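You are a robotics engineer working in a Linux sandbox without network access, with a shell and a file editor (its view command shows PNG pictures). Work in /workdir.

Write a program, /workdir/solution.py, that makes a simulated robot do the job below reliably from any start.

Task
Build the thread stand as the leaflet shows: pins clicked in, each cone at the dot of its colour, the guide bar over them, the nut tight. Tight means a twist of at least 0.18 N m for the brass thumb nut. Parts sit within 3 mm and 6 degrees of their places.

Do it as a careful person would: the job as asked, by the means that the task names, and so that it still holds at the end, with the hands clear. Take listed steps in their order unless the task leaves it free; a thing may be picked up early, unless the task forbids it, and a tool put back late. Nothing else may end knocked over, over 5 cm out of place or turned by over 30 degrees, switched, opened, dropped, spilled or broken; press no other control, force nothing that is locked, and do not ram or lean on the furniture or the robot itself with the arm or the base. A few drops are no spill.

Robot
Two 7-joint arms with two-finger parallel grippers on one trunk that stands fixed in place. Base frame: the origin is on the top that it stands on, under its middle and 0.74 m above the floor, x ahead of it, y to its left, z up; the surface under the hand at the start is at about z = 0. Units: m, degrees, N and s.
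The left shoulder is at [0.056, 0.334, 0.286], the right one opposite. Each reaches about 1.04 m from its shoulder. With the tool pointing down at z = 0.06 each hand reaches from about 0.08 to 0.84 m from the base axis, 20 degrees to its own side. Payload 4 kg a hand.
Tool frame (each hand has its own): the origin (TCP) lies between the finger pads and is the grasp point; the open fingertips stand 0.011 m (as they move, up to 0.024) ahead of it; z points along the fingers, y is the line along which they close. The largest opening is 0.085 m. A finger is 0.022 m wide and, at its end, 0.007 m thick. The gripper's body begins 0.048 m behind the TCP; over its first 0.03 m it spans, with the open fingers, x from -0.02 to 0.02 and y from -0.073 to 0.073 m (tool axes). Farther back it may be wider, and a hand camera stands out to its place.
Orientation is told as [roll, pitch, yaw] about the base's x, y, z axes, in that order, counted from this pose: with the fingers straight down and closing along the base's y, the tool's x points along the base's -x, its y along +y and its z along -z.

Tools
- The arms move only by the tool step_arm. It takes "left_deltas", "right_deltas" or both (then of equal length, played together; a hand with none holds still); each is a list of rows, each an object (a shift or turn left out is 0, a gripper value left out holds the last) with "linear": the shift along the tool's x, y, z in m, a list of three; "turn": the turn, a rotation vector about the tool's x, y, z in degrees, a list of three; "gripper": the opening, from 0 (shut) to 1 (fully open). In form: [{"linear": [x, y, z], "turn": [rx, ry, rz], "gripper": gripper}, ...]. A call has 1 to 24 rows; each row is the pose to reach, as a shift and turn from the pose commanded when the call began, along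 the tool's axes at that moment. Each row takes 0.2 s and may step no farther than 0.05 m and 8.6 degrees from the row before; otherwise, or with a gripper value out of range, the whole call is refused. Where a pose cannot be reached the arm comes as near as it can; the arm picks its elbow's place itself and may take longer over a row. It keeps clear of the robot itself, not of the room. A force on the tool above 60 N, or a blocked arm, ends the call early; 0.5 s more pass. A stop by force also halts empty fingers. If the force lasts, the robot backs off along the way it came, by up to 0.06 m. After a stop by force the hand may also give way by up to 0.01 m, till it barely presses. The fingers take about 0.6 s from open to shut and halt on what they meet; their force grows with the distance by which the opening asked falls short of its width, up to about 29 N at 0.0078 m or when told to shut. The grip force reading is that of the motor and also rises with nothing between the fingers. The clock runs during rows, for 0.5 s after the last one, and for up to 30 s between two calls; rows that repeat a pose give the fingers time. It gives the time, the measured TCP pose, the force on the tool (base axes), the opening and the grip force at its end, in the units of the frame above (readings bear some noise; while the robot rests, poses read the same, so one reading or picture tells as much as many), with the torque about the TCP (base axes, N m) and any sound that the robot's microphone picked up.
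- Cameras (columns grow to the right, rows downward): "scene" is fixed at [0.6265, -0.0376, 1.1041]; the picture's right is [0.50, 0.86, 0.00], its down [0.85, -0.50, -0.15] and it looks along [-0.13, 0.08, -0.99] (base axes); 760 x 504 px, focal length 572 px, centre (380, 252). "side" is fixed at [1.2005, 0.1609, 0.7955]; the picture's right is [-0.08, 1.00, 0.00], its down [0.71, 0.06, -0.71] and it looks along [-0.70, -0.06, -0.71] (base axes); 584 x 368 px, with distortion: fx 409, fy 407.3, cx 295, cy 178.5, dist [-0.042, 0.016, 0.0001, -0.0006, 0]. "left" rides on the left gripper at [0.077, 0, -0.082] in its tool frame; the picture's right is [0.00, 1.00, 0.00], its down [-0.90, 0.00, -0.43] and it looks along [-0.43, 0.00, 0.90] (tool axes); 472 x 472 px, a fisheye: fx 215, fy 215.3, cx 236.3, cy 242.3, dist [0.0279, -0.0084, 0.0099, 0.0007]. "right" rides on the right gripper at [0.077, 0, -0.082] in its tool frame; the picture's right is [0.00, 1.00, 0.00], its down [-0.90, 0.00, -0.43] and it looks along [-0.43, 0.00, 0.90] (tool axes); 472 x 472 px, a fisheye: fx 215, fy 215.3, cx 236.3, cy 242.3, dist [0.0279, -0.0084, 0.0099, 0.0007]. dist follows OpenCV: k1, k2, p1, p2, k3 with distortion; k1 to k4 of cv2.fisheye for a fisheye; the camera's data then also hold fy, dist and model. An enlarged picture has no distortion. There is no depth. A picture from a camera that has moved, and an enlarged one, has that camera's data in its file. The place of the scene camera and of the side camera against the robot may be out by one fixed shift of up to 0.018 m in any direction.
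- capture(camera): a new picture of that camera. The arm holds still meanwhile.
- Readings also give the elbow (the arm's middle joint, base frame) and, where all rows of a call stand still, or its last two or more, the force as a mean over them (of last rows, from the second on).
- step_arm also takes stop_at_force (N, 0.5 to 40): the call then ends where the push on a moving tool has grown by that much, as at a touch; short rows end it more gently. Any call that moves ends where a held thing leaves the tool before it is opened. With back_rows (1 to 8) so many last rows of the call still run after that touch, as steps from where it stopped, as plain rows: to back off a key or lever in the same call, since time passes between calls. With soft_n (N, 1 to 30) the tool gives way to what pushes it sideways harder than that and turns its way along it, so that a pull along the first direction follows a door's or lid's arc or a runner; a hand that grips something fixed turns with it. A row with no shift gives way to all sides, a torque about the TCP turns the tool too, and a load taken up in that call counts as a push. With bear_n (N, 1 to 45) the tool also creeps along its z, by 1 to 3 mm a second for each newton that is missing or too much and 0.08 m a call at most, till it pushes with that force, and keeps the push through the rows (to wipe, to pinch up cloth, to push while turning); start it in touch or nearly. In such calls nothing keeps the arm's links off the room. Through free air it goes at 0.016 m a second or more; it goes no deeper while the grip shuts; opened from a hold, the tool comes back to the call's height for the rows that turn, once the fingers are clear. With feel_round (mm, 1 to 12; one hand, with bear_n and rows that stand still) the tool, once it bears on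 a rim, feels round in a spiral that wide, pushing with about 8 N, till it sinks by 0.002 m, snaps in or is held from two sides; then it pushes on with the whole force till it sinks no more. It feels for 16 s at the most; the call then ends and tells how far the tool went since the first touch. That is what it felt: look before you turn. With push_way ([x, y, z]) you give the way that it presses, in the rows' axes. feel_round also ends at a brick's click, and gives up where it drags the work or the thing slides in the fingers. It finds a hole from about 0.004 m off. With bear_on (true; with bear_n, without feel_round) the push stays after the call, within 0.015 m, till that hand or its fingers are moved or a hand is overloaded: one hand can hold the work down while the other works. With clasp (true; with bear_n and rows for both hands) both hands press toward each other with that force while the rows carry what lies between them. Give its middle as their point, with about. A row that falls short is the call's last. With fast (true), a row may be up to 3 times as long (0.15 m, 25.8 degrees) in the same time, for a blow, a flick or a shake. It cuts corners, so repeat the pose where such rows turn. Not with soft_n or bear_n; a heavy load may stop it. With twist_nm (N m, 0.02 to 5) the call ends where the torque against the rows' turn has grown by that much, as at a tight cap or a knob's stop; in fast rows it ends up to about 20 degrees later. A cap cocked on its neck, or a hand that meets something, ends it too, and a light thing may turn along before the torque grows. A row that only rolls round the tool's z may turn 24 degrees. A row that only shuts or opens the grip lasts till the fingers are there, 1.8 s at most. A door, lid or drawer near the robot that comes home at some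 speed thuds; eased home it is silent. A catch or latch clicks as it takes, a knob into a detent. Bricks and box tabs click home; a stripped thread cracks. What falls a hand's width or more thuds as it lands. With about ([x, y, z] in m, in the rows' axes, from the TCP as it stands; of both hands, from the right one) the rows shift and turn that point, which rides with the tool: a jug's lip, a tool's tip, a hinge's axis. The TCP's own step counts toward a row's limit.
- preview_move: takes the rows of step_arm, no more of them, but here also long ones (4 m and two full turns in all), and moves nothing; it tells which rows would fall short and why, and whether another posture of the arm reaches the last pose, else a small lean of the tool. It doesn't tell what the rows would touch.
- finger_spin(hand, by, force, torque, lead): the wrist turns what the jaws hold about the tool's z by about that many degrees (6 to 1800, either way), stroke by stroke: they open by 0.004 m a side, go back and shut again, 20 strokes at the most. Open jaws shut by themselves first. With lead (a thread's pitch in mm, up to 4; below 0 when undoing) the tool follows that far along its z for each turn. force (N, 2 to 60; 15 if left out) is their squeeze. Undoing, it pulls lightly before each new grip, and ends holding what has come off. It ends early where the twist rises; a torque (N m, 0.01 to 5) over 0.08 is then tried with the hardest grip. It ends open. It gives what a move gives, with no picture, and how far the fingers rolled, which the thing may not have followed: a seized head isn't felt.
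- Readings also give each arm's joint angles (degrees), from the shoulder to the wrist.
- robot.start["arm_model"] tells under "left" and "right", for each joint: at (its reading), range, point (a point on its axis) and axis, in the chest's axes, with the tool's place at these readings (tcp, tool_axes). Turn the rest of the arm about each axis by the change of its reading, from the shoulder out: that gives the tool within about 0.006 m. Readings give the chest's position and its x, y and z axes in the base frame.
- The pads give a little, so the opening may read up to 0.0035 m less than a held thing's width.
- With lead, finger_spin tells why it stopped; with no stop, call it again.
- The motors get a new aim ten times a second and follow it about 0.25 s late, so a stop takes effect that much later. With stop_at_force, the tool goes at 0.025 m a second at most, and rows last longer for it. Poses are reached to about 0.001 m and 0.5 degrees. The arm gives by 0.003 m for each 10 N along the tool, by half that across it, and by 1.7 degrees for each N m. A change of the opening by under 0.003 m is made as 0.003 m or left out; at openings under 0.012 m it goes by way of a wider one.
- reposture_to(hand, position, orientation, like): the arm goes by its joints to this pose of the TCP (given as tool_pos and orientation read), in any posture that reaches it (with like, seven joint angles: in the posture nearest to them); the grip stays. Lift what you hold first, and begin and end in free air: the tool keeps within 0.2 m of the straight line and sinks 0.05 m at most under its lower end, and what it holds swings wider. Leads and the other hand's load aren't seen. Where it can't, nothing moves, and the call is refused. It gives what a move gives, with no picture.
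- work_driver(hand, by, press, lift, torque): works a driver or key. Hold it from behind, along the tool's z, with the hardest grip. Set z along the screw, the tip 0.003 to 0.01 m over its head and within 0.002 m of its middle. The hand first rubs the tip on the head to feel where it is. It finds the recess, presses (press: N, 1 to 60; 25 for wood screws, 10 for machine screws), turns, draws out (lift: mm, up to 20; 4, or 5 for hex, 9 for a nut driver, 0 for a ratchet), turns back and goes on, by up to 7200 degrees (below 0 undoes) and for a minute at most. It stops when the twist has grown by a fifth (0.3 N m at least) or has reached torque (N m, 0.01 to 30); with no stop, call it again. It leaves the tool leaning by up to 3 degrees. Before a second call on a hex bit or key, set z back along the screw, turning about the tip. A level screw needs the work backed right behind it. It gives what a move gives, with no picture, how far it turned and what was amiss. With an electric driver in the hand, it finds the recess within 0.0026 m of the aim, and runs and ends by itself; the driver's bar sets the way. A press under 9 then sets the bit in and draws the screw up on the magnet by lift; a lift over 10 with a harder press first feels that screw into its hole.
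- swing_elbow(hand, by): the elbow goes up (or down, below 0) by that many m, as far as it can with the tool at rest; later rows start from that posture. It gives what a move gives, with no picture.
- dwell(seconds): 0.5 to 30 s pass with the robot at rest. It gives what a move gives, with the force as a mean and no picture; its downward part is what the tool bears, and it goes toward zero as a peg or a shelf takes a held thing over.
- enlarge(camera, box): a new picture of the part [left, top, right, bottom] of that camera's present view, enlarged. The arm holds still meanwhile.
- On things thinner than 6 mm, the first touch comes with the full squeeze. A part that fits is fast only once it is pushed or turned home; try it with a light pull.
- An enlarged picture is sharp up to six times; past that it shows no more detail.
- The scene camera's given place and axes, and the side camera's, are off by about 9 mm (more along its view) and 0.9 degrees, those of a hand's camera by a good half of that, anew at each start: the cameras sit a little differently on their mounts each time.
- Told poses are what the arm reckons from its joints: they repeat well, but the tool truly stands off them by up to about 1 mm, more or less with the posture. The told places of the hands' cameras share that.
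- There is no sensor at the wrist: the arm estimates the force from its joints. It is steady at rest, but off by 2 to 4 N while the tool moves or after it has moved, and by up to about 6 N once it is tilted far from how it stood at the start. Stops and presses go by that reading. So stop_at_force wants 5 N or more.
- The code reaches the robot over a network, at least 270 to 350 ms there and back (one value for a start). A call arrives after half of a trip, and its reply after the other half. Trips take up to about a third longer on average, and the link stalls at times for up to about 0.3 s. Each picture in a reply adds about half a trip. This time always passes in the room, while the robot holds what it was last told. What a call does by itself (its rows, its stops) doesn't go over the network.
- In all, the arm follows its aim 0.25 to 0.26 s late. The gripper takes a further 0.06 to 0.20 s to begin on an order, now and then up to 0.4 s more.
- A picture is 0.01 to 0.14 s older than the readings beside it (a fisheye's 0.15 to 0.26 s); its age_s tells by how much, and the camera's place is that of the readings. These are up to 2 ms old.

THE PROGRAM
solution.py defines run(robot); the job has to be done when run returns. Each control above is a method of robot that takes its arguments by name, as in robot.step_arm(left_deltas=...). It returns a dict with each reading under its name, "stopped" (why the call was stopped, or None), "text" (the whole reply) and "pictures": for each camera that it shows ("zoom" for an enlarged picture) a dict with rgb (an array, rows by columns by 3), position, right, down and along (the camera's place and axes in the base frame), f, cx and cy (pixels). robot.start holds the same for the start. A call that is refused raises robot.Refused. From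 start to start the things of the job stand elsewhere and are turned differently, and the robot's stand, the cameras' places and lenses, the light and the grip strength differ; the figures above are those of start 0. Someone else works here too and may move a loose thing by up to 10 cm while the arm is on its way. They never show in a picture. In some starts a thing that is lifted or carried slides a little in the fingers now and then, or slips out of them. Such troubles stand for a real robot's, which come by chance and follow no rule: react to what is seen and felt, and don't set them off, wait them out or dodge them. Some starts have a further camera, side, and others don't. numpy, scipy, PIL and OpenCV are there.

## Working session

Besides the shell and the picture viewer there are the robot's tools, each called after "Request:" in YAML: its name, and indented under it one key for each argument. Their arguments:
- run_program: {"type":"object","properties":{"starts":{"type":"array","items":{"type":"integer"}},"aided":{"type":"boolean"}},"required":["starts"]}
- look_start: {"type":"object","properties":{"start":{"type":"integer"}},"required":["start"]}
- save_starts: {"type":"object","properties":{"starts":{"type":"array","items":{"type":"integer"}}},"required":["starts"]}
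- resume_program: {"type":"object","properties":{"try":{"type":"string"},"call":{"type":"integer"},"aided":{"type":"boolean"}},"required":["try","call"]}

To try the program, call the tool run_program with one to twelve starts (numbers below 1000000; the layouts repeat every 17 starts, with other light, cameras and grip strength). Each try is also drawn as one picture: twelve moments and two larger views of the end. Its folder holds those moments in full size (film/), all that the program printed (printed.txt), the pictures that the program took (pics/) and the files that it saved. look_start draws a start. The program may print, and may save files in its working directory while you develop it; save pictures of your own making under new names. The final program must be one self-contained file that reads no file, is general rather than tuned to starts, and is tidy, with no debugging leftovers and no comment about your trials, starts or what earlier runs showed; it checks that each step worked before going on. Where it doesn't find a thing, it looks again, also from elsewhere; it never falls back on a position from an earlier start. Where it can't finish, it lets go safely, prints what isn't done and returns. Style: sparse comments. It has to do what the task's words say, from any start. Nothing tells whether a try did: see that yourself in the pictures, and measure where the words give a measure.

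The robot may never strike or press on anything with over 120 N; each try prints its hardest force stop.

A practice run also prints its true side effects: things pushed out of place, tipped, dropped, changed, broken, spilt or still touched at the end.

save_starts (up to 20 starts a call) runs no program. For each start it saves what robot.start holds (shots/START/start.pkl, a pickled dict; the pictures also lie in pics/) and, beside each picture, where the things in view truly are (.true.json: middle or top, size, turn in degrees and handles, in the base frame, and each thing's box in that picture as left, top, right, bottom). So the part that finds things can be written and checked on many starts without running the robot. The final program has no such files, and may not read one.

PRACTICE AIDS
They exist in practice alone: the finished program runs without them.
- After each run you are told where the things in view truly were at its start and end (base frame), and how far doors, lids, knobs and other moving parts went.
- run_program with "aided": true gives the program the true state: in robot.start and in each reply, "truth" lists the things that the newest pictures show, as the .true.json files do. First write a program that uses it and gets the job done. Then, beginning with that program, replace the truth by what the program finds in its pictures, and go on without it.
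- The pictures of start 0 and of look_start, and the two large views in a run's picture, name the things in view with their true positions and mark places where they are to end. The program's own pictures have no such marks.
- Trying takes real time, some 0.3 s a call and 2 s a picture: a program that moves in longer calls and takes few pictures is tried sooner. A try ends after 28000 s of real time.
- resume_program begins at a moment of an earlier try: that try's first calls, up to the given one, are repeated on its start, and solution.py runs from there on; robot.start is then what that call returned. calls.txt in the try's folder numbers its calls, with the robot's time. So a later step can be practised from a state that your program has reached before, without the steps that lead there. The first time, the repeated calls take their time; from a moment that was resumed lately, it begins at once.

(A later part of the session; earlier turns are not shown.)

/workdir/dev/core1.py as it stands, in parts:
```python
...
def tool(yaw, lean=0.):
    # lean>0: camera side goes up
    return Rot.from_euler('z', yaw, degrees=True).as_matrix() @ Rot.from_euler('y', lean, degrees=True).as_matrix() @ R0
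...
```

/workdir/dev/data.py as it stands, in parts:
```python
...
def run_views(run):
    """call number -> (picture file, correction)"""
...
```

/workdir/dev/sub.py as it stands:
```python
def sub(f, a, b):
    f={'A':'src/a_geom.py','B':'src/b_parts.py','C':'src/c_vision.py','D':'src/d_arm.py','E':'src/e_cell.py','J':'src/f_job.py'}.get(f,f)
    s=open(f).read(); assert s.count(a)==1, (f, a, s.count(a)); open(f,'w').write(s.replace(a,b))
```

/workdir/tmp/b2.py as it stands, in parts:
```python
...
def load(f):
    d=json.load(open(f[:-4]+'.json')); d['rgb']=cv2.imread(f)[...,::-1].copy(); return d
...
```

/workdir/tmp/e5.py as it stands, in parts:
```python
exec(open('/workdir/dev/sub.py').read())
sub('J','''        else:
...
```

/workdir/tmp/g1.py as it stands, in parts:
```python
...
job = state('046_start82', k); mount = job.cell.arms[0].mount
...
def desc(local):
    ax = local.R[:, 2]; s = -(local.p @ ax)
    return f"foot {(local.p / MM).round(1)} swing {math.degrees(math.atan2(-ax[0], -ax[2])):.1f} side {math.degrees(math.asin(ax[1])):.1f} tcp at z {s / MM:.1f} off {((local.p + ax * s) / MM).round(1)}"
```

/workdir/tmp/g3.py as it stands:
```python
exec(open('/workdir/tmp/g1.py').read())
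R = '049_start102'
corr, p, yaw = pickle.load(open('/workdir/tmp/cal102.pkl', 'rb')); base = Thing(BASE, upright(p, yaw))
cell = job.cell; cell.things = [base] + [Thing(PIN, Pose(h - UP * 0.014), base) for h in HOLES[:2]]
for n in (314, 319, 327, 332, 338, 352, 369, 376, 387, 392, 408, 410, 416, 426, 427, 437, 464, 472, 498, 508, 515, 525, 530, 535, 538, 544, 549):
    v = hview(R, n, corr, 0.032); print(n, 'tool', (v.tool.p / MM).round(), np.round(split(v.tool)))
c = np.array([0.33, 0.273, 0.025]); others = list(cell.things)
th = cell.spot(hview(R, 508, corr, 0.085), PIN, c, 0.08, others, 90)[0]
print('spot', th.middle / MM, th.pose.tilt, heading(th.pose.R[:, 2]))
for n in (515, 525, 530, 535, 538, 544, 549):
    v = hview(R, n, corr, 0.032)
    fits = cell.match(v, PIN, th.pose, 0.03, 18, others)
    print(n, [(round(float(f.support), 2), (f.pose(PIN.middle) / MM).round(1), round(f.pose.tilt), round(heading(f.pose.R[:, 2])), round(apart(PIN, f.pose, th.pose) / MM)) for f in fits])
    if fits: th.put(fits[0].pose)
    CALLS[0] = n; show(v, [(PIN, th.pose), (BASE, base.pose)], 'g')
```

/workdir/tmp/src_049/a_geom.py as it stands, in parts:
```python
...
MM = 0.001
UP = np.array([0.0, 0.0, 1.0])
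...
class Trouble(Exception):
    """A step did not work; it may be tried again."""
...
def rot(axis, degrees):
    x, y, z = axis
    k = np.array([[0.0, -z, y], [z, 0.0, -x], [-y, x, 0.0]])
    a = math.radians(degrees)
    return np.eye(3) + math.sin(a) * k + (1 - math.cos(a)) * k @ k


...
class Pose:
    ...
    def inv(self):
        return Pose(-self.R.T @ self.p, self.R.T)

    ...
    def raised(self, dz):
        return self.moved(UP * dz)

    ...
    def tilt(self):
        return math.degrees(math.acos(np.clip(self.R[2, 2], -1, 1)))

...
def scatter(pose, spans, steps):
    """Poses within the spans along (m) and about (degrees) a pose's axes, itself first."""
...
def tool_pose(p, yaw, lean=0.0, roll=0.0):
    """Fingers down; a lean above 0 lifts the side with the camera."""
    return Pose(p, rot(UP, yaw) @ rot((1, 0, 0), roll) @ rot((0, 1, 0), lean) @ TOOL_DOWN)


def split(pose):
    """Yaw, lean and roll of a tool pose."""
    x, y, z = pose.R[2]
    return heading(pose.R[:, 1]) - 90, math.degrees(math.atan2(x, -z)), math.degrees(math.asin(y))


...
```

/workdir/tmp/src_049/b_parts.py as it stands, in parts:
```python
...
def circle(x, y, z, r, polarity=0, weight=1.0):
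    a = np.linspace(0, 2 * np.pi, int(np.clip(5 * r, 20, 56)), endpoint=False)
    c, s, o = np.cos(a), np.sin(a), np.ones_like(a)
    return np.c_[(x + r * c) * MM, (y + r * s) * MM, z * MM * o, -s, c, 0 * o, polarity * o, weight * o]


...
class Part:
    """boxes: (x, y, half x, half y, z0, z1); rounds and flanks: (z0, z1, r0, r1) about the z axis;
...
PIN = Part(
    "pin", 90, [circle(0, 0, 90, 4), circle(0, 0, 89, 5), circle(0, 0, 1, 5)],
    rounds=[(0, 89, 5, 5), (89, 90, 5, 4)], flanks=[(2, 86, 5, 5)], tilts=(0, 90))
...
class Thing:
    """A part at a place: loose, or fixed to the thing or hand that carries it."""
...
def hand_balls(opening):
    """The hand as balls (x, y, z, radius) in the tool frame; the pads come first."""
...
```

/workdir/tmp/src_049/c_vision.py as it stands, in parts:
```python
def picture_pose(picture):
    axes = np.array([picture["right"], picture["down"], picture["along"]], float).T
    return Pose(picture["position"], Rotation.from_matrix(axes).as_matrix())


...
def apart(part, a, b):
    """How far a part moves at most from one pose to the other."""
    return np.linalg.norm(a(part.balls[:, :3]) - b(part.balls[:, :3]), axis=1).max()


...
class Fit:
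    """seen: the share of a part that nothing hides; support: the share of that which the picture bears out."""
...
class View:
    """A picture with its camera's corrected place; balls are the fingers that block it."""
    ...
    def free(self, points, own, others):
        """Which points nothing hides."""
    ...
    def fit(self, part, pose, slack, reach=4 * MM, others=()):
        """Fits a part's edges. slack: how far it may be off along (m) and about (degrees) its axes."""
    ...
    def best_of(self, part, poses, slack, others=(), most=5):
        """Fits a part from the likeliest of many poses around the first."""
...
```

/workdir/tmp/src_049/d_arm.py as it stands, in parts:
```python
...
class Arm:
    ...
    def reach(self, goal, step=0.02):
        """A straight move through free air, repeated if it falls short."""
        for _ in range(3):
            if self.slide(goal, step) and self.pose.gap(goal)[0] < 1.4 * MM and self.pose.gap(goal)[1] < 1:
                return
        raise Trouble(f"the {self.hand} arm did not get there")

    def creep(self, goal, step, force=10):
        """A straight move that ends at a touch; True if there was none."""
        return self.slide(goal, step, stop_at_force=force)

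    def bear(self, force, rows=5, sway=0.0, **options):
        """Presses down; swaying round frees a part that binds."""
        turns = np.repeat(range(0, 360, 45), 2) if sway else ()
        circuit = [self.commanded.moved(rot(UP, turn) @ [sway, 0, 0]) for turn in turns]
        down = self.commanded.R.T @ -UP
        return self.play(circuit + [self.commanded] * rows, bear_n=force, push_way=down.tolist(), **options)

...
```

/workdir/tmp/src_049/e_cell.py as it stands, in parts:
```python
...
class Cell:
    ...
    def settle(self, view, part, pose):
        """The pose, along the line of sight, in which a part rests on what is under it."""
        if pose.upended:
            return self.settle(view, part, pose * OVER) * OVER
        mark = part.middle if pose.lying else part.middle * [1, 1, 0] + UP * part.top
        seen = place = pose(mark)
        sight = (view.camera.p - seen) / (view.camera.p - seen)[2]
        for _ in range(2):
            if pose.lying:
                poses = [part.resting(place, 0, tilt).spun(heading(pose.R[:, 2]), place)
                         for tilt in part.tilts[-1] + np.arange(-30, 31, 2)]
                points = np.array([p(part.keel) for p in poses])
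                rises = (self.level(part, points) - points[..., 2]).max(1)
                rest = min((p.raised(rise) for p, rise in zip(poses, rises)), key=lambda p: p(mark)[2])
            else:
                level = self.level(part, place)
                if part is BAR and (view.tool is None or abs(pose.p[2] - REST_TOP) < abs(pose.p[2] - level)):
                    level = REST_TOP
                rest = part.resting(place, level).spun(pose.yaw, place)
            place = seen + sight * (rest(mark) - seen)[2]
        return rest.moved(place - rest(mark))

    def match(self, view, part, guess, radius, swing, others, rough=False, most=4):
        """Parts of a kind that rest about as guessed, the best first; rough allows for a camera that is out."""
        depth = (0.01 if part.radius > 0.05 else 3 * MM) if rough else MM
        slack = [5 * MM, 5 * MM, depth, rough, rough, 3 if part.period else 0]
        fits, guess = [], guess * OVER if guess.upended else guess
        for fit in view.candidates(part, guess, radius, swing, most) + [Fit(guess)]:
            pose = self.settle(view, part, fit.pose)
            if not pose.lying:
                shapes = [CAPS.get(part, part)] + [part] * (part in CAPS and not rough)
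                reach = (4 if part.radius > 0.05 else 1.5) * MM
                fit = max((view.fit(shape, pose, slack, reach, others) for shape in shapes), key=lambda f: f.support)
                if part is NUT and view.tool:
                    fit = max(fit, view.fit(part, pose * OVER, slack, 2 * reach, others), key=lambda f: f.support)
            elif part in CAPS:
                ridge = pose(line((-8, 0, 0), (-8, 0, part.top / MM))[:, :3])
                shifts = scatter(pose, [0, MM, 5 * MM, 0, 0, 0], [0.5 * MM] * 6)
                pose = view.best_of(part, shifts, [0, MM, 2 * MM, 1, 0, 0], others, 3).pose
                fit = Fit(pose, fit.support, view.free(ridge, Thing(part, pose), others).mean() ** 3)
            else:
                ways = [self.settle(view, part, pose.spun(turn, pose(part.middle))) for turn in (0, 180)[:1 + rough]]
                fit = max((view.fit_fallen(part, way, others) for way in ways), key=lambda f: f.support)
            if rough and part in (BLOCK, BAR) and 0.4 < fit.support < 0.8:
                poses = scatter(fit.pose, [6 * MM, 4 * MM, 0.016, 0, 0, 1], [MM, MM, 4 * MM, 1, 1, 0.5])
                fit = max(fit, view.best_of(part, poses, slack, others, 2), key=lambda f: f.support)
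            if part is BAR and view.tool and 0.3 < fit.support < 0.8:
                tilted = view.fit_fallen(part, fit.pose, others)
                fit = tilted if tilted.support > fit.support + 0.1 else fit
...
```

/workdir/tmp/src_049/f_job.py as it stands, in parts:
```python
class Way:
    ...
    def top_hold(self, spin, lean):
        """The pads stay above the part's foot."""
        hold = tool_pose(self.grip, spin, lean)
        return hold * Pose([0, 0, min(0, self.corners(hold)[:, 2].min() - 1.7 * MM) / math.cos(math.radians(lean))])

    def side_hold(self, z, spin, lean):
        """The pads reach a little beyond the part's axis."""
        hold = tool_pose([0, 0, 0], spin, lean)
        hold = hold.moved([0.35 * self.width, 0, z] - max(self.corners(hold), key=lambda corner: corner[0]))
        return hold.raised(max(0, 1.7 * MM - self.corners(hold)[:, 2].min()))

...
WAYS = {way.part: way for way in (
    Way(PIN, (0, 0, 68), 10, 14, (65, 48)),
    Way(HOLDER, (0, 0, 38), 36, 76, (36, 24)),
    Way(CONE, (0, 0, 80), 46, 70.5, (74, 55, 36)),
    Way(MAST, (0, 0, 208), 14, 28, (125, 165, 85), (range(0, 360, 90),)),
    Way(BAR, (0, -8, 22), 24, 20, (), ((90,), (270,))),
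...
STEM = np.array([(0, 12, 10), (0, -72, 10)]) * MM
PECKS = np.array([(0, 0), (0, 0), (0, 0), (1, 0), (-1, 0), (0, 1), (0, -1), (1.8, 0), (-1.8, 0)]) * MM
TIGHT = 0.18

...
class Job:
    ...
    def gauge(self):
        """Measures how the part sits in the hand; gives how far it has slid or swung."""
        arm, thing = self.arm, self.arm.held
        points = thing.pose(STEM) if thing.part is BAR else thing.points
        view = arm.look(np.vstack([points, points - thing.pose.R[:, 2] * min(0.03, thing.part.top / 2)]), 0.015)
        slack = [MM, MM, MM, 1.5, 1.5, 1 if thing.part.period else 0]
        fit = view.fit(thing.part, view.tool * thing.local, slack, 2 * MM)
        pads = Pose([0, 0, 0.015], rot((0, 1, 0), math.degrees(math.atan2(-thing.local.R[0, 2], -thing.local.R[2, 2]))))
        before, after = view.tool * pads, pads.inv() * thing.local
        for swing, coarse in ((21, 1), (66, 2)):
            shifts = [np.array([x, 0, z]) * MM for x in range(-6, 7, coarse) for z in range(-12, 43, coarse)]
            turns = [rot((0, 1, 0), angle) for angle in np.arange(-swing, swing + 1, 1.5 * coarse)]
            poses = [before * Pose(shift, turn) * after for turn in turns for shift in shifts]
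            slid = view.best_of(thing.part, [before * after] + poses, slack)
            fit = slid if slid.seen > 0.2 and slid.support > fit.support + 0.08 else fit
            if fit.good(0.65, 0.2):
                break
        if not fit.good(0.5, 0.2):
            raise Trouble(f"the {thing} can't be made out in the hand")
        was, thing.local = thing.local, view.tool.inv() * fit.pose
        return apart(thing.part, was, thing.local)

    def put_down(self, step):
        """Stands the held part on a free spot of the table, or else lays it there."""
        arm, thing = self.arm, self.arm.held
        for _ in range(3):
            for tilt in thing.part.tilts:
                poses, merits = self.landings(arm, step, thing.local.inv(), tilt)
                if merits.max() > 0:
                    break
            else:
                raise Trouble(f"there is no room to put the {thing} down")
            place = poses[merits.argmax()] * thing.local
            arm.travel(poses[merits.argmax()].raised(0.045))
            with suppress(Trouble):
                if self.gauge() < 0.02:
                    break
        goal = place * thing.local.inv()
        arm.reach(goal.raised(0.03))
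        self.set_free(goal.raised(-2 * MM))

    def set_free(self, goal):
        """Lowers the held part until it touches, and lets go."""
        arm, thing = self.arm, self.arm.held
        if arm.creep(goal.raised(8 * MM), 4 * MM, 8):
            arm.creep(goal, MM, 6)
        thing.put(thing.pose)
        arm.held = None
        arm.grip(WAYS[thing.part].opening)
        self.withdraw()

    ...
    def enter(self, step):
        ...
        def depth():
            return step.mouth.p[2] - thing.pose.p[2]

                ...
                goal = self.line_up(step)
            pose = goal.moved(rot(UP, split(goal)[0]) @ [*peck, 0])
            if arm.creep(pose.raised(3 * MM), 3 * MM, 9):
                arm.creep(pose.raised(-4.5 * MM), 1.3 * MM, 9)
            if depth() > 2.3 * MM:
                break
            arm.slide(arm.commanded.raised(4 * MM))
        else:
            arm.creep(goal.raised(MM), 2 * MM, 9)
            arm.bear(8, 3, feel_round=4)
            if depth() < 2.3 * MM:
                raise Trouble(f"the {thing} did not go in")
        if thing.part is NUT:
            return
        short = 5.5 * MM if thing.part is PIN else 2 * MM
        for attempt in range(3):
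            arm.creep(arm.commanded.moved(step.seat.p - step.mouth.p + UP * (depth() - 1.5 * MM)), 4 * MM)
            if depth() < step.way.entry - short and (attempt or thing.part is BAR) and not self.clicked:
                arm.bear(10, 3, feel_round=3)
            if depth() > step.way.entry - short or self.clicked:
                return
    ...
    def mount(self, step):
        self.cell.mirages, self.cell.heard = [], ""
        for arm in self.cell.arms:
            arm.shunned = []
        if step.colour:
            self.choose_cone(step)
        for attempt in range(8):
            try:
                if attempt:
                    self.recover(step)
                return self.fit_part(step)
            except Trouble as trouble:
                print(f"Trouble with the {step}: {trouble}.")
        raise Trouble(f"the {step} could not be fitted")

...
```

```bash
cd /workdir && grep -v "^  c " runs/039_start76/log.txt | sed -n '/== mount pin/,+14p' | cut -c1-150 | head -24; cat > tmp/g5.py <<'EOF'
# dataset of pin gauges: (run, call, picture, corr, tool, hold)
exec(open('/workdir/tmp/g1.py').read())
data = []
for f in sorted(glob.glob('/workdir/runs/03[1269]_start*/log.txt') + glob.glob('/workdir/runs/038_start*/log.txt') + glob.glob('/workdir/runs/046_start*/log.txt')):
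    run = f.split('/')[-2]
    try: log, V = run_views(run)
    except Exception as e: print(run, e); continue
    cals = {}
    hold = None; hand = None; fresh = False
    for l in log.split('\n'):
        m = re.match(r'(\d+) \d+s +plan (\w+) \[(.*?)\] hold \[(.*?)\] \[(.*?)\]', l)
        if m: hand = m[2]; hold = tool_pose(np.array(m[5].split(), float) * MM, *np.array(m[4].split(), float)); fresh = True
        m = re.match(r'(\d+) \d+s +gauge fit pin .*sup (\S+)', l)
        if m and hand == 'left' and int(m[1]) in V:
            data.append(dict(run=run, call=int(m[1]), pic=V[int(m[1])][0], corr=V[int(m[1])][1], hold=(hold.p, hold.R), sup=float(m[2]), fresh=fresh)); fresh = False
corr = pickle.load(open('/workdir/tmp/cal102.pkl', 'rb'))[0]
h = WAYS[PIN].top_hold(0, -25); s = WAYS[PIN].side_hold(0.065, 0, -65)
for n, hold in ((122, h), (125, h), (137, h), (416, s), (426, s), (437, s)):
    data.append(dict(run='049_start102', call=n, pic=f'/workdir/runs/049_start102/pics/{n}_zoom.png', corr=corr, hold=(hold.p, hold.R), sup=0, fresh=True))
pickle.dump(data, open('/workdir/tmp/pins.pkl', 'wb')); print(len(data))
import collections; print(collections.Counter(round(split(Pose(*d['hold']))[1]) for d in data))
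EOF
python3 tmp/g5.py
```

```text
27 91s == mount pin
27 91s   plan left [53.  0.  0.] hold [0. 0. 0.] [ 0.  0. 68.] [ 280.37 -202.77    6.  ]
29 97s     refind pin block [3.5  0.42 0.  ] tilt 0 dz 0.4 sup 0.95 seen 0.69 
30 97s     sight best_of pin [-0.13  0.03  0.09] [ 0.07  0.06 -0.  ] sup 0.98 seen 0.67
33 102s     fetch fit pin [0.2  0.22 0.17] [ 0.01 -0.01 -0.  ] sup 0.81 seen 0.65
38 114s     gauge fit pin [0.17 0.36 0.01] [ 0.03 -0.17  0.  ] sup 0.78 seen 0.76
38 114s     gauge best_of pin [0.17 0.36 0.01] [ 0.03 -0.17  0.  ] sup 0.78 seen 0.76
39 114s     fit_base fit base [-0.19  0.13  0.18] [-0.    0.   -0.02] sup 0.96 seen 0.96
44 123s   entered [-0.06  0.3   1.35] 0.1 F [-1.   0.5  8.2]
45 123s     fit_base fit base [-0.14 -0.12 -0.18] [-0.    0.   -0.01] sup 0.95 seen 0.77
51 131s     seen_in_seat best_of pin [ 0.02  0.09 -0.  ] [0.04 0.29 0.  ] sup 0.97 seen 0.7
51 131s == mount pin
51 131s   plan left [53.  0.  0.] hold [0. 0. 0.] [ 0.  0. 68.] [ 312.73 -165.25    6.  ]
54 140s     refind pin block [-0.08  0.11  0.  ] tilt 0 dz 0.4 sup 0.98 seen 0.65 
55 140s     sight best_of pin [ 0.05 -0.01  0.02] [ 0.02  0.05 -0.  ] sup 0.93 seen 0.67
215 505s == mount pin
215 505s   plan left [-267.    0.    0.] hold [40.  0.  0.] [ 0.  0. 68.] [ 340.68 -127.4     6.  ]
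225 524s     refind pin block [ 0.07 -0.56  0.  ] tilt 0 dz 0.4 sup 0.91 seen 0.81 
226 524s     sight best_of pin [ 0.14  0.34 -0.02] [ 0.06  0.14 -0.  ] sup 0.94 seen 0.67
229 530s     fetch fit pin [0.15 0.53 0.27] [-0.13 -0.05  0.  ] sup 0.91 seen 0.65
234 541s     gauge fit pin [-0.01 -0.47  0.03] [-0.09  0.12 -0.  ] sup 0.79 seen 0.76
234 541s     gauge best_of pin [-0.01 -0.46  0.02] [-0.09  0.13 -0.  ] sup 0.8 seen 0.76
235 541s     fit_base fit base [0.2  0.75 0.12] [-0.    0.    0.02] sup 0.93 seen 0.84
240 551s   entered [0.43 0.23 3.26] 0.3 F [-0.4 -0.5  1.5]
032_start36 list index out of range
181
Counter({0: 141, -25: 17, -65: 8, -12: 7, 65: 6, -45: 2})
```

```bash
cd /workdir && cat > tmp/g6.py <<'EOF'
exec(open('/workdir/tmp/g1.py').read())
import sys; cv2.setNumThreads(1)
data = pickle.load(open('/workdir/tmp/pins.pkl', 'rb'))
def dview(d):
    p = load(d['pic']); tool = picture_pose(p) * mount.inv()
    balls = hand_balls(0.009); balls = balls[balls[:, 2] > -0.08]; balls[:, :3] = tool(balls[:, :3])
    v = View(p, d['corr'], balls); v.tool = tool
    return v
FOOT = Part("pin", 90, [circle(0, 0, 1, 5)], rounds=[(0, 89, 5, 5)])
TOP = Part("pin", 90, [circle(0, 0, 90, 4), circle(0, 0, 89, 5)], rounds=[(0, 89, 5, 5), (89, 90, 5, 4)])
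SIDES = Part("pin", 90, [circle(0, 0, 45, 5)[:1]], rounds=[(0, 89, 5, 5)], flanks=[(2, 86, 5, 5)])
def parts(v, pose): return np.array([v.fit(p, pose, [0.3 * MM] * 3 + [0] * 3, MM).support for p in (FOOT, TOP, SIDES)])
class A: pass
arm = A(); job.arm = arm
if __name__ == '__main__' and len(sys.argv) > 1:
  for i, d in list(enumerate(data))[int(sys.argv[1])::2]:
    v = dview(d); hold = Pose(*d['hold']); thing = Thing(PIN, hold.inv(), arm); arm.held = thing; arm.pose = v.tool; arm.look = lambda *a: v
    f0 = v.fit(PIN, thing.pose, [MM, MM, MM, 1.5, 1.5, 0], 2 * MM); p0 = parts(v, f0.pose)
    try: s = Job.gauge(job); s = apart(PIN, thing.pose, f0.pose) / MM
    except Trouble: s = -1
    line_ = f"{i} {d['run']} {d['call']} lean {split(hold)[1]:.0f} {'' if d['fresh'] else 'again'} plain {f0.support:.2f} {p0}"
    if abs(s) > 0.9: line_ += f" MOVED {s:.1f} {v.fit(PIN, thing.pose, [0]*6, MM).support:.2f} {parts(v, thing.pose)} {desc(thing.local)[:60]}"
    print(line_, flush=True)
EOF
export OMP_NUM_THREADS=1 OPENBLAS_NUM_THREADS=1; python3 tmp/g6.py 0 > tmp/o1.txt 2>&1 & python3 tmp/g6.py 1 > tmp/o2.txt 2>&1; wait; cat tmp/o1.txt tmp/o2.txt | sort -n > tmp/o.txt; grep MOVED tmp/o.txt; echo; grep -v MOVED tmp/o.txt | python3 -c "
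import sys,re,numpy as np
rows=[(int(re.search(r'lean (\S+)',l)[1]),[float(x) for x in re.search(r'\[(.*?)\]',l)[1].split()]) for l in sys.stdin]
for lean in sorted({r[0] for r in rows}):
    a=np.array([r[1] for r in rows if r[0]==lean]); print(lean,len(a),*[np.percentile(a[:,k],[0,10,50,90]).round(2) for k in range(3)])"
```

```text
19 031_start8 113 lean -65 again plain 0.61 [0.79 0.47 0.68] MOVED 3.8 0.69 [0.86 0.52 0.74] foot [51.6 -0.1 45.4] swing 68.6 side -0.1 tcp at z 64.6 off
36 032_start39 62 lean 0  plain 0.43 [1.   0.16 0.68] MOVED 1.4 0.72 [1.   0.57 0.81] foot [-0.9 -0.3 68. ] swing 0.4 side -0.3 tcp at z 68.0 off 
40 032_start40 94 lean 0  plain 0.37 [0.4  0.24 0.77] MOVED 23.3 0.86 [1.   0.82 0.88] foot [-0.4  0.3 91.4] swing -0.2 side 0.1 tcp at z 91.4 off 
41 032_start40 97 lean 0 again plain 0.33 [0.33 0.23 0.41] MOVED 23.6 0.87 [1.   0.79 0.85] foot [-0.4  0.3 91.5] swing -0.2 side 0.0 tcp at z 91.5 off 
88 036_start56 38 lean 0  plain 0.38 [0.36 0.26 0.74] MOVED 24.6 0.89 [1.   0.82 0.96] foot [ 0.9  0.2 92.4] swing -0.1 side -0.1 tcp at z 92.4 off
89 036_start56 41 lean 0 again plain 0.46 [0.36 0.3  0.76] MOVED 25.7 0.92 [1.   0.89 0.92] foot [ 0.4  0.1 93.7] swing 0.3 side -0.1 tcp at z 93.7 off 
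103 038_start60 87 lean 0  plain 0.50 [1.   0.23 0.65] MOVED 4.7 0.77 [1.   0.74 0.58] foot [ 2.  -0.6 64.6] swing 0.1 side -0.3 tcp at z 64.6 off 
112 038_start63 90 lean 0  plain 0.40 [0.87 0.19 0.65] MOVED 1.5 0.76 [0.87 0.78 0.59] foot [ 0.3  0.2 69.2] swing -0.1 side 0.0 tcp at z 69.2 off 
122 038_start67 37 lean 0  plain 0.43 [1.   0.11 0.81] MOVED 4.8 0.91 [1.   0.95 0.72] foot [ 2.1  0.3 63.6] swing 0.5 side 0.1 tcp at z 63.6 off [
123 038_start67 67 lean 0  plain 0.42 [1.   0.13 0.75] MOVED 5.2 0.80 [1.   0.77 0.78] foot [ 2.3  0.3 63.6] swing 0.1 side 0.1 tcp at z 63.6 off [
124 038_start67 92 lean 0  plain 0.40 [1.   0.11 0.76] MOVED 4.0 0.86 [1.   0.88 0.67] foot [ 1.2  0.3 64.1] swing 0.1 side 0.1 tcp at z 64.1 off [
149 039_start76 63 lean 0  plain 0.37 [0.29 0.24 0.65] MOVED 23.4 0.86 [1.   0.83 0.83] foot [-0.5 -0.2 91.2] swing 0.3 side -0.1 tcp at z 91.2 off 
151 039_start76 202 lean 65 again plain 0.71 [0.14 0.89 0.71] MOVED 4.5 0.91 [1.   0.89 0.8 ] foot [-48.4   0.1  53. ] swing -61.6 side -0.4 tcp at z 67.8
155 039_start77 90 lean 0  plain 0.62 [0.14 0.84 0.38] MOVED 2.0 0.85 [1.   0.87 0.65] foot [-2.1 -0.1 68.2] swing -1.1 side 0.0 tcp at z 68.3 off 
156 039_start78 37 lean 0  plain 0.56 [0.07 0.79 0.42] MOVED 2.7 0.87 [1.   0.81 0.81] foot [-2.5  0.1 69.2] swing -0.3 side -0.1 tcp at z 69.2 off
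157 039_start78 61 lean 0  plain 0.58 [0.07 0.81 0.42] MOVED 2.5 0.81 [1.   0.86 0.5 ] foot [-2.2 -0.  69.5] swing -0.2 side 0.0 tcp at z 69.5 off 
172 046_start88 41 lean 0  plain 0.61 [0.07 0.77 0.67] MOVED 1.9 0.80 [0.93 0.8  0.62] foot [-1.8  0.2 69. ] swing -0.1 side 0.0 tcp at z 69.0 off 
175 049_start102 122 lean -25  plain 0.59 [0.71 0.5  0.6 ] MOVED 15.7 0.68 [0.29 0.77 0.84] foot [23.8 -0.3 49. ] swing 31.9 side 0.2 tcp at z 54.2 off 
176 049_start102 125 lean -25  plain 0.55 [0.79 0.25 0.75] MOVED 10.6 0.89 [0.93 1.   0.64] foot [31.6 -0.  52.3] swing 33.0 side 0.1 tcp at z 61.1 off 
177 049_start102 137 lean -25  plain 0.42 [0.21 0.33 0.67] MOVED 11.5 0.62 [0.64 0.69 0.57] foot [31.  -0.3 51. ] swing 32.4 side -0.1 tcp at z 59.6 off
178 049_start102 416 lean -65  plain 0.70 [0.57 0.76 0.86] MOVED 4.9 0.75 [0.36 0.86 0.95] foot [52.2 -0.5 44.3] swing 67.8 side 0.5 tcp at z 65.0 off 
179 049_start102 426 lean -65  plain 0.62 [0.21 0.71 0.57] MOVED 8.7 0.70 [0.86 0.55 0.75] foot [48.3 -0.3 55.8] swing 55.6 side -0.1 tcp at z 71.4 off

-65 5 [0.5  0.53 0.57 0.68] [0.64 0.67 0.85 0.86] [0.52 0.62 0.78 0.87]
-45 2 [0.67 0.69 0.77 0.85] [0.48 0.48 0.48 0.48] [0.88 0.89 0.92 0.95]
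-25 14 [0.64 0.73 0.97 1.  ] [0.45 0.48 0.67 0.75] [0.65 0.66 0.81 0.9 ]
-12 7 [0.87 0.95 1.   1.  ] [0.81 0.82 0.84 0.9 ] [0.73 0.75 0.89 0.91]
0 126 [0.29 0.86 1.   1.  ] [0.47 0.71 0.8  0.88] [0.3  0.62 0.78 0.89]
65 5 [0.27 0.36 0.71 0.84] [0.84 0.86 0.89 0.91] [0.59 0.66 0.85 0.87]
```

```bash
cd /workdir && for f in runs/03[1-9]*/log.txt runs/04*/log.txt; do grep -v "^  c " $f | awk -v f=$(basename $(dirname $f)) '/gauge fit/{a=$0; b=""} /gauge best_of/{sub(/.*gauge best_of [a-z ]*/,"");b=b" | "$0} /SLID|made out in the hand/{sub(/\[.*\]/,"",a); print f, a, b, "=>", $3,$4}'; done | sed 's/  */ /g; s/gauge fit//; s/seen [0-9.]*//g' | grep -v " pin " | cut -c1-190
```

```text
031_start1 231 469s  cone sup 0.49  | [-1. 0.27 -0.79] [ 0.4 1.37 -0.45] sup 0.54  | [-0.79 0.15 2.55] [ 1.89 5.8 -0.37] sup 0.63  => SLID 9.138
031_start1 416 878s  guide bar sup 0.57  | [-0.41 -0.22 8.06] [0.5 6.5 0.31] sup 0.97  => SLID 9.465
031_start27 150 307s  cone holder sup 0.22  | [ 0.49 1.42 -28.81] [-0.4 0.25 0.01] sup 0.89  => SLID 29.048
031_start6 262 574s  cone sup 0.51  | [ 1.64 2.38 -1.28] [-0.17 0.08 0.11] sup 0.81  => SLID 3.238
032_start37 134 291s  cone holder sup 0.19  | [ 0.24 -0.14 -11.04] [0.27 0.06 0. ] sup 0.89  => SLID 11.164
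032_start40 141 290s  cone holder sup 0.29  | [ 0.11 -0.26 -3.21] [0.29 0.39 0. ] sup 0.85  => SLID 3.437
032_start40 164 332s  cone holder sup 0.22  | [ 0.43 2.07 -10.74] [ 0.38 0.16 -0. ] sup 0.45  | [ 0.53 2.04 -10.07] [ 0.44 -0.06 -0. ] sup 0.46  => !! TROUBLE
032_start40 170 348s  cone holder sup 0.37  | [ 0.16 -1.78 -5.05] [2.1 0.34 0.01] sup 0.65  | [ 0.06 -9.69 -2.83] [-8.39 -0.17 -0.02] sup 0.52  => SLID 6.598
035_start44 279 607s  cone sup 0.17  | [ 0.7 -1.92 -30.31] [-0.91 0.24 -0. ] sup 0.93  => SLID 30.833
036_start50 118 285s  cone holder sup 0.08  | [ 1.92 6.91 -12.42] [ 1.75 0.14 -0. ] sup 0.92  => SLID 15.04
036_start51 301 678s  guide bar sup 0.86  | [-0.4 -0.32 -0.31] [-3.03 0.58 0.18] sup 0.97  => SLID 4.939
036_start52 297 636s  guide bar sup 0.78  | [-0.19 -0.07 0.08] [0.26 4.35 0.04] sup 0.94  => SLID 5.658
036_start53 181 390s  cone holder sup 0.09  | [ -2.2 -2.86 -28.92] [ 0.03 -0.11 -0. ] sup 0.91  => SLID 29.192
038_start57 301 614s  guide bar sup 0.75  | [-0.33 -0.07 -0.36] [-3.76 4.49 -0.32] sup 0.95  => SLID 8.064
038_start58 252 524s  mast sup 0.76  | [-0.12 0.32 -3.16] [ 0.09 -0.05 0.13] sup 0.92  => SLID 3.188
039_start72 329 717s  cone sup 0.21  | [-0.32 0.46 -4.8 ] [-0.17 -0.15 -0. ] sup 0.89  => SLID 4.964
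039_start76 312 688s  cone holder sup 0.21  | [ 0.26 -0.05 -30.18] [ 0.25 -0.01 -0. ] sup 0.86  => SLID 30.284
039_start76 419 933s  cone sup 0.2  | [-0.76 2.02 -8.44] [1.83 0.74 0.02] sup 0.91  => SLID 9.616
039_start76 439 969s  mast sup 0.69  | [ 4.35 5.19 -27.72] [ 1.2 -0.87 -0.07] sup 0.88  => SLID 28.74
039_start76 442 972s  mast sup 0.54  | [-4.08 -4.01 -2.83] [-0.95 0.97 -0.09] sup 0.93  => SLID 6.477
040_start72 284 606s  cone sup 0.17  | [-0.46 0.55 -4.66] [ 0.15 -0.01 0. ] sup 0.8  => SLID 4.78
046_start82 303 588s  guide bar sup 0.21  | [ 0.84 0.23 -0.5 ] [ 2.87 -2.2 0. ] sup 0.92  => SLID 5.289
046_start86 156 333s  cone holder sup 0.31  | [ 11.55 -14.89 11.99] [14.07 10.91 -0.03] sup 0.25  | [-9.35 11.91 27.2 ] [25.96 20.54 -0.55] sup 0.25  => !! TROUBLE
046_start86 159 342s  cone holder sup 0.62  | [ 1.43 2.52 -3.65] [-0.78 0.55 -0.31] sup 0.77  => SLID 4.844
046_start86 180 382s  cone holder sup 0.56  | [ 0.4 0.47 -1.73] [-0.91 0.56 -0.13] sup 0.62  | [ 0.82 1.06 -3.2 ] [-1.99 1.17 -0.08] sup 0.65  => SLID 3.77
046_start88 116 246s  cone holder sup 0.1  | [ 2.07 1.7 -18.26] [ 4.97 -13.71 0.22] sup 0.94  => SLID 24.768
046_start88 198 427s  cone sup 0.26  | [-0.29 -0.08 -4.44] [-0.01 0.35 -0. ] sup 0.75  => SLID 4.615
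048_start88 172 493s  cone holder sup 0.28  | [-2.16 0.8 -0.31] [ -7.04 -14.56 0.56] sup 0.62  | [-6.64 2.71 4.72] [-12.57 -26.66 0.21] sup 0.49  => SLID 14.566
048_start88 177 511s  cone holder sup 0.66  | [ 0.45 1.31 -2.66] [-0.32 0.12 0.29] sup 0.75  => SLID 3.054
048_start88 200 554s  cone holder sup 0.39  | [ 0.4 0.72 -2.98] [ 0.28 -0.15 -0.03] sup 0.63  | [ 0.52 0.93 -3.64] [-0.24 0.19 -0.16] sup 0.62  => SLID 3.374
048_start88 208 571s  cone holder sup 0.25  | [-0.46 -1.52 -3.01] [-3.62 1.19 -0.02] sup 0.71  => SLID 5.021
```

```bash
cd /workdir && for f in runs/02[4-9]*/log.txt runs/03*/log.txt runs/04*/log.txt; do awk -v f=$(basename $(dirname $f)) '/== mount/{m=$5" "$6} /feel_round/{match($0,/feel_round.: [0-9]/); k=substr($0,RSTART+13,1); p=1; t=$0; sub(/.*\[.(it|the)/,"",t); c=$2} p&&/entered|TROUBLE/{print f, c, m, "feel", k, "->", $3,$4,$5,$6,$7,$8,$9,$10,$11,$12; p=0}' $f; done | cut -c1-150 | awk '{k=$0; sub(/ ->.*/,"",k); print}' | grep -v "feel 3" ; echo; for f in runs/03*/log.txt runs/04*/log.txt; do awk '/== mount/{m=$5} /feel_round.: 3/{print m}' $f; done | sort | uniq -c
```

```text
025_start19 155 cone holder feel 4 -> entered [ 2.27 -0.49 1.56] 0.8 F [-1.3 1.2 7.3]
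025_start19 236 cone holder feel 4 -> !! TROUBLE in enter the cone holder did not go

      2 blue
      1 cone
      5 guide
      2 mast
      1 pin
      4 red
```

```bash
cd /workdir && python3 - <<'EOF'
exec(open('dev/sub.py').read())
sub('J', """        before, after = view.tool * pads, pads.inv() * thing.local
        for swing, coarse in ((21, 1), (66, 2)):
            shifts = [np.array([x, 0, z]) * MM for x in range(-6, 7, coarse) for z in range(-12, 43, coarse)]
            turns = [rot((0, 1, 0), angle) for angle in np.arange(-swing, swing + 1, 1.5 * coarse)]
            poses = [before * Pose(shift, turn) * after for turn in turns for shift in shifts]
            slid = view.best_of(thing.part, [before * after] + poses, slack)
            fit = slid if slid.seen > 0.2 and slid.support > fit.support + 0.08 else fit
""", """        lower, after = view.tool * pads * Pose([0, 0, 0.015]), pads.inv() * thing.local
        for aside, sway, swing, step, turn in ((0, 0, 21, MM, 1.5), (0, 0, 66, 2 * MM, 3), (3 * MM, 18, 21, 3 * MM, 3)):
            moves = scatter(lower, [6 * MM, aside, 27 * MM, sway, swing, 0], [step] * 3 + [turn] * 3)
            slid = view.best_of(thing.part, [fit.pose] + [move * after for move in moves], slack)
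            # Edges in the room can pass for a pin's ends, so any move but a slide downward needs strong proof.
            x, y, z = fit.pose.inv()(slid.pose.p)
            doubt = min(0.3, 30 * math.hypot(x, y, max(z, 0))) * (thing.part is PIN and fit.support > 0.5)
            fit = slid if slid.seen > 0.2 and slid.support > fit.support + 0.08 + doubt else fit
""")
sub('J', """PECKS = np.array([(0, 0), (0, 0), (0, 0), (1, 0), (-1, 0), (0, 1), (0, -1), (1.8, 0), (-1.8, 0)]) * MM
""", """PECKS = [np.zeros(2)] * 3 + [sign * np.array(peck) * MM for peck in
                             ((1, 0), (0, 1), (1.8, 0), (3.2, 0), (0, 2), (4.6, 0)) for sign in (1, -1)]
""")
sub('J', """            arm.creep(goal.raised(MM), 2 * MM, 9)
            arm.bear(8, 3, feel_round=4)
            if depth() < 2.3 * MM:
                raise Trouble(f"the {thing} did not go in")
""", """            raise Trouble(f"the {thing} did not go in")
""")
sub('J', """        goal = place * thing.local.inv()
        arm.reach(goal.raised(0.03))
        self.set_free(goal.raised(-2 * MM))
""", """        self.set_free(place.raised(-2 * MM) * thing.local.inv())
""")
sub('J', """        if arm.creep(goal.raised(8 * MM), 4 * MM, 8):
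            arm.creep(goal, MM, 6)
""", """        for rise, step, force in ((0.03, 5 * MM, 8), (8 * MM, 4 * MM, 8), (0, MM, 6)):
            if not arm.creep(goal.raised(rise), step, force):
                break
""")
sub('J', "for attempt in range(8):", "for attempt in range(12):")
sub('E', """                rest = min((p.raised(rise) for p, rise in zip(poses, rises)), key=lambda p: p(mark)[2])
""", """                poses = [p.raised(rise) for p, rise in zip(poses, rises)]
                rests = [min(poses, key=lambda p: p(mark + UP * share * part.top)[2]) for share in (0, -0.09, 0.09)]
                rest = min(rests, key=lambda p: abs(p.tilt - pose.tilt))
""")
sub('E', '''        """The pose, along the line of sight, in which a part rests on what is under it."""
''', '''        """The pose, along the line of sight, in which a part rests on what is under it.
        One that hangs in the balance over an edge keeps its tilt."""
''')
sub('E', """                shifts = scatter(pose, [0, MM, 5 * MM, 0, 0, 0], [0.5 * MM] * 6)
                pose = view.best_of(part, shifts, [0, MM, 2 * MM, 1, 0, 0], others, 3).pose
                fit = Fit(pose, fit.support, view.free(ridge, Thing(part, pose), others).mean() ** 3)
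""", """                pose = self.fit_rod(view, part, fit.pose, others)
                fit = Fit(pose, fit.support, view.free(ridge, Thing(part, pose), others).mean() ** 3)
""")
sub('E', """    def match(self, view, part, guess""", '''    def fit_rod(self, view, part, pose, others):
        """Fits a lying rod, level or tipped over an edge."""
        tipped = [pose * Pose(part.middle, rot((0, 1, 0), turn)) * Pose(-part.middle) for turn in (0, -25, 25)]
        rests = {round(rest.tilt): rest for rest in (self.settle(view, part, p) for p in tipped)}
        shifts = [scatter(rest, [0, MM, 8 * MM, 0, 0, 0], [0.5 * MM] * 6) for rest in rests.values()]
        fits = [view.best_of(part, poses, [0, MM, 2 * MM, 1, 0, 0], others, 3) for poses in shifts]
        return max(fits, key=lambda fit: fit.support).pose

    def match(self, view, part, guess''')
EOF
awk 'length>120' src/*.py; python3 tmp/g3.py | tail -8; export OMP_NUM_THREADS=1 OPENBLAS_NUM_THREADS=1; python3 tmp/g6.py 0 > tmp/o1.txt 2>&1 & python3 tmp/g6.py 1 > tmp/o2.txt 2>&1; wait; cat tmp/o1.txt tmp/o2.txt | sort -n > tmp/o.txt; grep "MOVED\|Err" tmp/o.txt | cut -c1-140
```

```text
spot [329.49 273.18  25.  ] 90.0 74.10048333379355
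515 [(0.72, array([329.7, 272.9,  25. ]), 90, 74, 0)]
525 [(0.7, array([330. , 273.6,  25. ]), 90, 74, 1)]
530 [(0.72, array([328.8, 272.5,  25. ]), 90, 74, 2)]
535 [(0.72, array([329.6, 273.6,  25. ]), 90, 74, 1)]
538 [(0.72, array([329.5, 272.9,  25. ]), 90, 74, 1)]
544 [(0.73, array([330.1, 273.5,  25. ]), 90, 74, 1)]
549 [(0.72, array([329.7, 272.9,  25. ]), 90, 74, 1)]
36 032_start39 62 lean 0  plain 0.43 [1.   0.16 0.68] MOVED 1.9 0.72 [1.   0.55 0.84] foot [-1.1 -0.3 68.4] swing 0.6 side -0.3 tcp at z 68.
40 032_start40 94 lean 0  plain 0.37 [0.4  0.24 0.77] MOVED 23.3 0.86 [1.   0.82 0.88] foot [-0.4  0.3 91.4] swing -0.2 side 0.1 tcp at z 91
41 032_start40 97 lean 0 again plain 0.33 [0.33 0.23 0.41] MOVED 23.6 0.87 [1.   0.79 0.85] foot [-0.4  0.3 91.5] swing -0.2 side 0.0 tcp at
83 036_start54 62 lean 0  plain 0.74 [0.29 0.82 0.94] MOVED 1.0 0.89 [1.   0.84 0.94] foot [-1.6  0.2 68.5] swing -0.5 side 0.1 tcp at z 68.
88 036_start56 38 lean 0  plain 0.38 [0.36 0.26 0.74] MOVED 26.0 0.88 [1.   0.78 0.96] foot [ 0.3  0.2 93.8] swing 0.3 side -0.1 tcp at z 93
89 036_start56 41 lean 0 again plain 0.46 [0.36 0.3  0.76] MOVED 25.7 0.92 [1.   0.89 0.92] foot [ 0.4  0.1 93.7] swing 0.3 side -0.1 tcp at
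103 038_start60 87 lean 0  plain 0.50 [1.   0.23 0.65] MOVED 4.7 0.77 [1.   0.74 0.58] foot [ 2.  -0.6 64.6] swing 0.1 side -0.3 tcp at z 64
106 038_start61 90 lean -25  plain 0.65 [0.86 0.56 0.71] MOVED 9.8 0.70 [0.86 0.58 0.8 ] foot [28.9 -0.1 62.1] swing 31.3 side -0.0 tcp at z
112 038_start63 90 lean 0  plain 0.40 [0.87 0.19 0.65] MOVED 1.5 0.76 [0.87 0.78 0.59] foot [ 0.3  0.2 69.2] swing -0.1 side 0.0 tcp at z 69
122 038_start67 37 lean 0  plain 0.43 [1.   0.11 0.81] MOVED 4.8 0.91 [1.   0.95 0.72] foot [ 2.1  0.3 63.6] swing 0.5 side 0.1 tcp at z 63.
123 038_start67 67 lean 0  plain 0.42 [1.   0.13 0.75] MOVED 5.2 0.80 [1.   0.77 0.78] foot [ 2.3  0.3 63.6] swing 0.1 side 0.1 tcp at z 63.
124 038_start67 92 lean 0  plain 0.40 [1.   0.11 0.76] MOVED 4.0 0.86 [1.   0.88 0.67] foot [ 1.2  0.3 64.1] swing 0.1 side 0.1 tcp at z 64.
149 039_start76 63 lean 0  plain 0.37 [0.29 0.24 0.65] MOVED 23.4 0.86 [1.   0.83 0.83] foot [-0.5 -0.2 91.2] swing 0.3 side -0.1 tcp at z 9
155 039_start77 90 lean 0  plain 0.62 [0.14 0.84 0.38] MOVED 2.0 0.85 [1.   0.87 0.65] foot [-2.1 -0.1 68.2] swing -1.1 side 0.0 tcp at z 68
156 039_start78 37 lean 0  plain 0.56 [0.07 0.79 0.42] MOVED 2.7 0.87 [1.   0.81 0.81] foot [-2.5  0.1 69.2] swing -0.3 side -0.1 tcp at z 6
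157 039_start78 61 lean 0  plain 0.58 [0.07 0.81 0.42] MOVED 2.5 0.81 [1.   0.86 0.5 ] foot [-2.2 -0.  69.5] swing -0.2 side 0.0 tcp at z 69
172 046_start88 41 lean 0  plain 0.61 [0.07 0.77 0.67] MOVED 1.9 0.80 [0.93 0.8  0.63] foot [-1.8  0.2 69. ] swing -0.1 side 0.0 tcp at z 69
177 049_start102 137 lean -25  plain 0.42 [0.21 0.33 0.67] MOVED 11.5 0.62 [0.64 0.69 0.57] foot [31.  -0.3 51. ] swing 32.4 side -0.1 tcp a
```

```bash
cd /workdir && ls && ls src dev tmp | head -150 && wc -l src/*.py && cat dev/mk.sh && cat dev/sub.py
```

```text
__pycache__
dev
pics
runs
shots
solution.py
src
start0
tmp
dev:
core0.py
core1.py
data.py
debug.py
leaf.py
lg.sh
margins.py
mk.sh
mont.py
off.py
pk.py
res.sh
sm.sh
st.py
sub.py
vis0.py
x1.py
x10.py
x2.py
x3.py
x4.py
x5.py
x6.py
x7.py
x8.py
x9.py

src:
a_geom.py
b_parts.py
c_vision.py
d_arm.py
e_cell.py
f_job.py

tmp:
a.png
b.png
b1.py
b2.py
ba.py
ba2.py
blk.py
c1.py
c2.py
c3.py
c4.py
c5.py
c6.py
c7.py
cal102.pkl
cand.py
cand2.py
creep.py
det.py
det0.txt
det1.txt
e1.py
e2.py
e3.py
e4.py
e5.py
elb.pkl
g1.py
g2.py
g3.py
g4.py
g5.py
g6.py
h1.py
hl.py
hold.pkl
hold.py
hold2.py
l_1_124_cone h.png
l_1_124_cone.png
l_1_126_cone h.png
l_1_126_cone.png
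l_1_128_cone h.png
l_1_128_cone.png
l_1_131_cone h.png
l_1_131_cone.png
l_1_135_cone h.png
l_1_135_cone.png
l_1_139_cone h.png
l_1_139_cone.png
l_1_141_cone h.png
l_1_141_cone.png
l_6_134_cone h.png
l_6_134_cone.png
l_6_136_cone h.png
l_6_136_cone.png
l_6_138_cone h.png
l_6_138_cone.png
l_6_140_cone h.png
l_6_140_cone.png
l_6_144_cone h.png
l_6_144_cone.png
l_6_148_cone h.png
l_6_148_cone.png
l_6_150_cone h.png
l_6_150_cone.png
lie.py
m.jpg
m.png
m.py
m2.jpg
mc.py
mc_c.txt
mc_h.txt
n1.py
n2.py
n3.py
n4.py
o.txt
o1.txt
o2.txt
pins.pkl
plot.png
plot4.png
plot6.png
plot_028_start1.png
plot_028_start6.png
plot_028_start8.png
plot_029_start32.png
res.py
s1.py
s19.py
s2.py
s3.py
s4.py
s5.py
sc0.png
sc1.png
sc2.png
src_023
src_026
src_029
src_031
src_032
src_037
src_045
src_049
surv.py
surv2.py
t1.py
t2.py
t3.py
t4.py
   193 src/a_geom.py
   206 src/b_parts.py
   325 src/c_vision.py
   247 src/d_arm.py
   362 src/e_cell.py
   698 src/f_job.py
  2031 total
#!/bin/bash
cd /workdir; cat src/[a-z]_*.py > solution.py; for f in "$@"; do cat dev/$f.py >> solution.py; done; python3 -m py_compile solution.py
def sub(f, a, b):
    f={'A':'src/a_geom.py','B':'src/b_parts.py','C':'src/c_vision.py','D':'src/d_arm.py','E':'src/e_cell.py','J':'src/f_job.py'}.get(f,f)
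    s=open(f).read(); assert s.count(a)==1, (f, a, s.count(a)); open(f,'w').write(s.replace(a,b))
```

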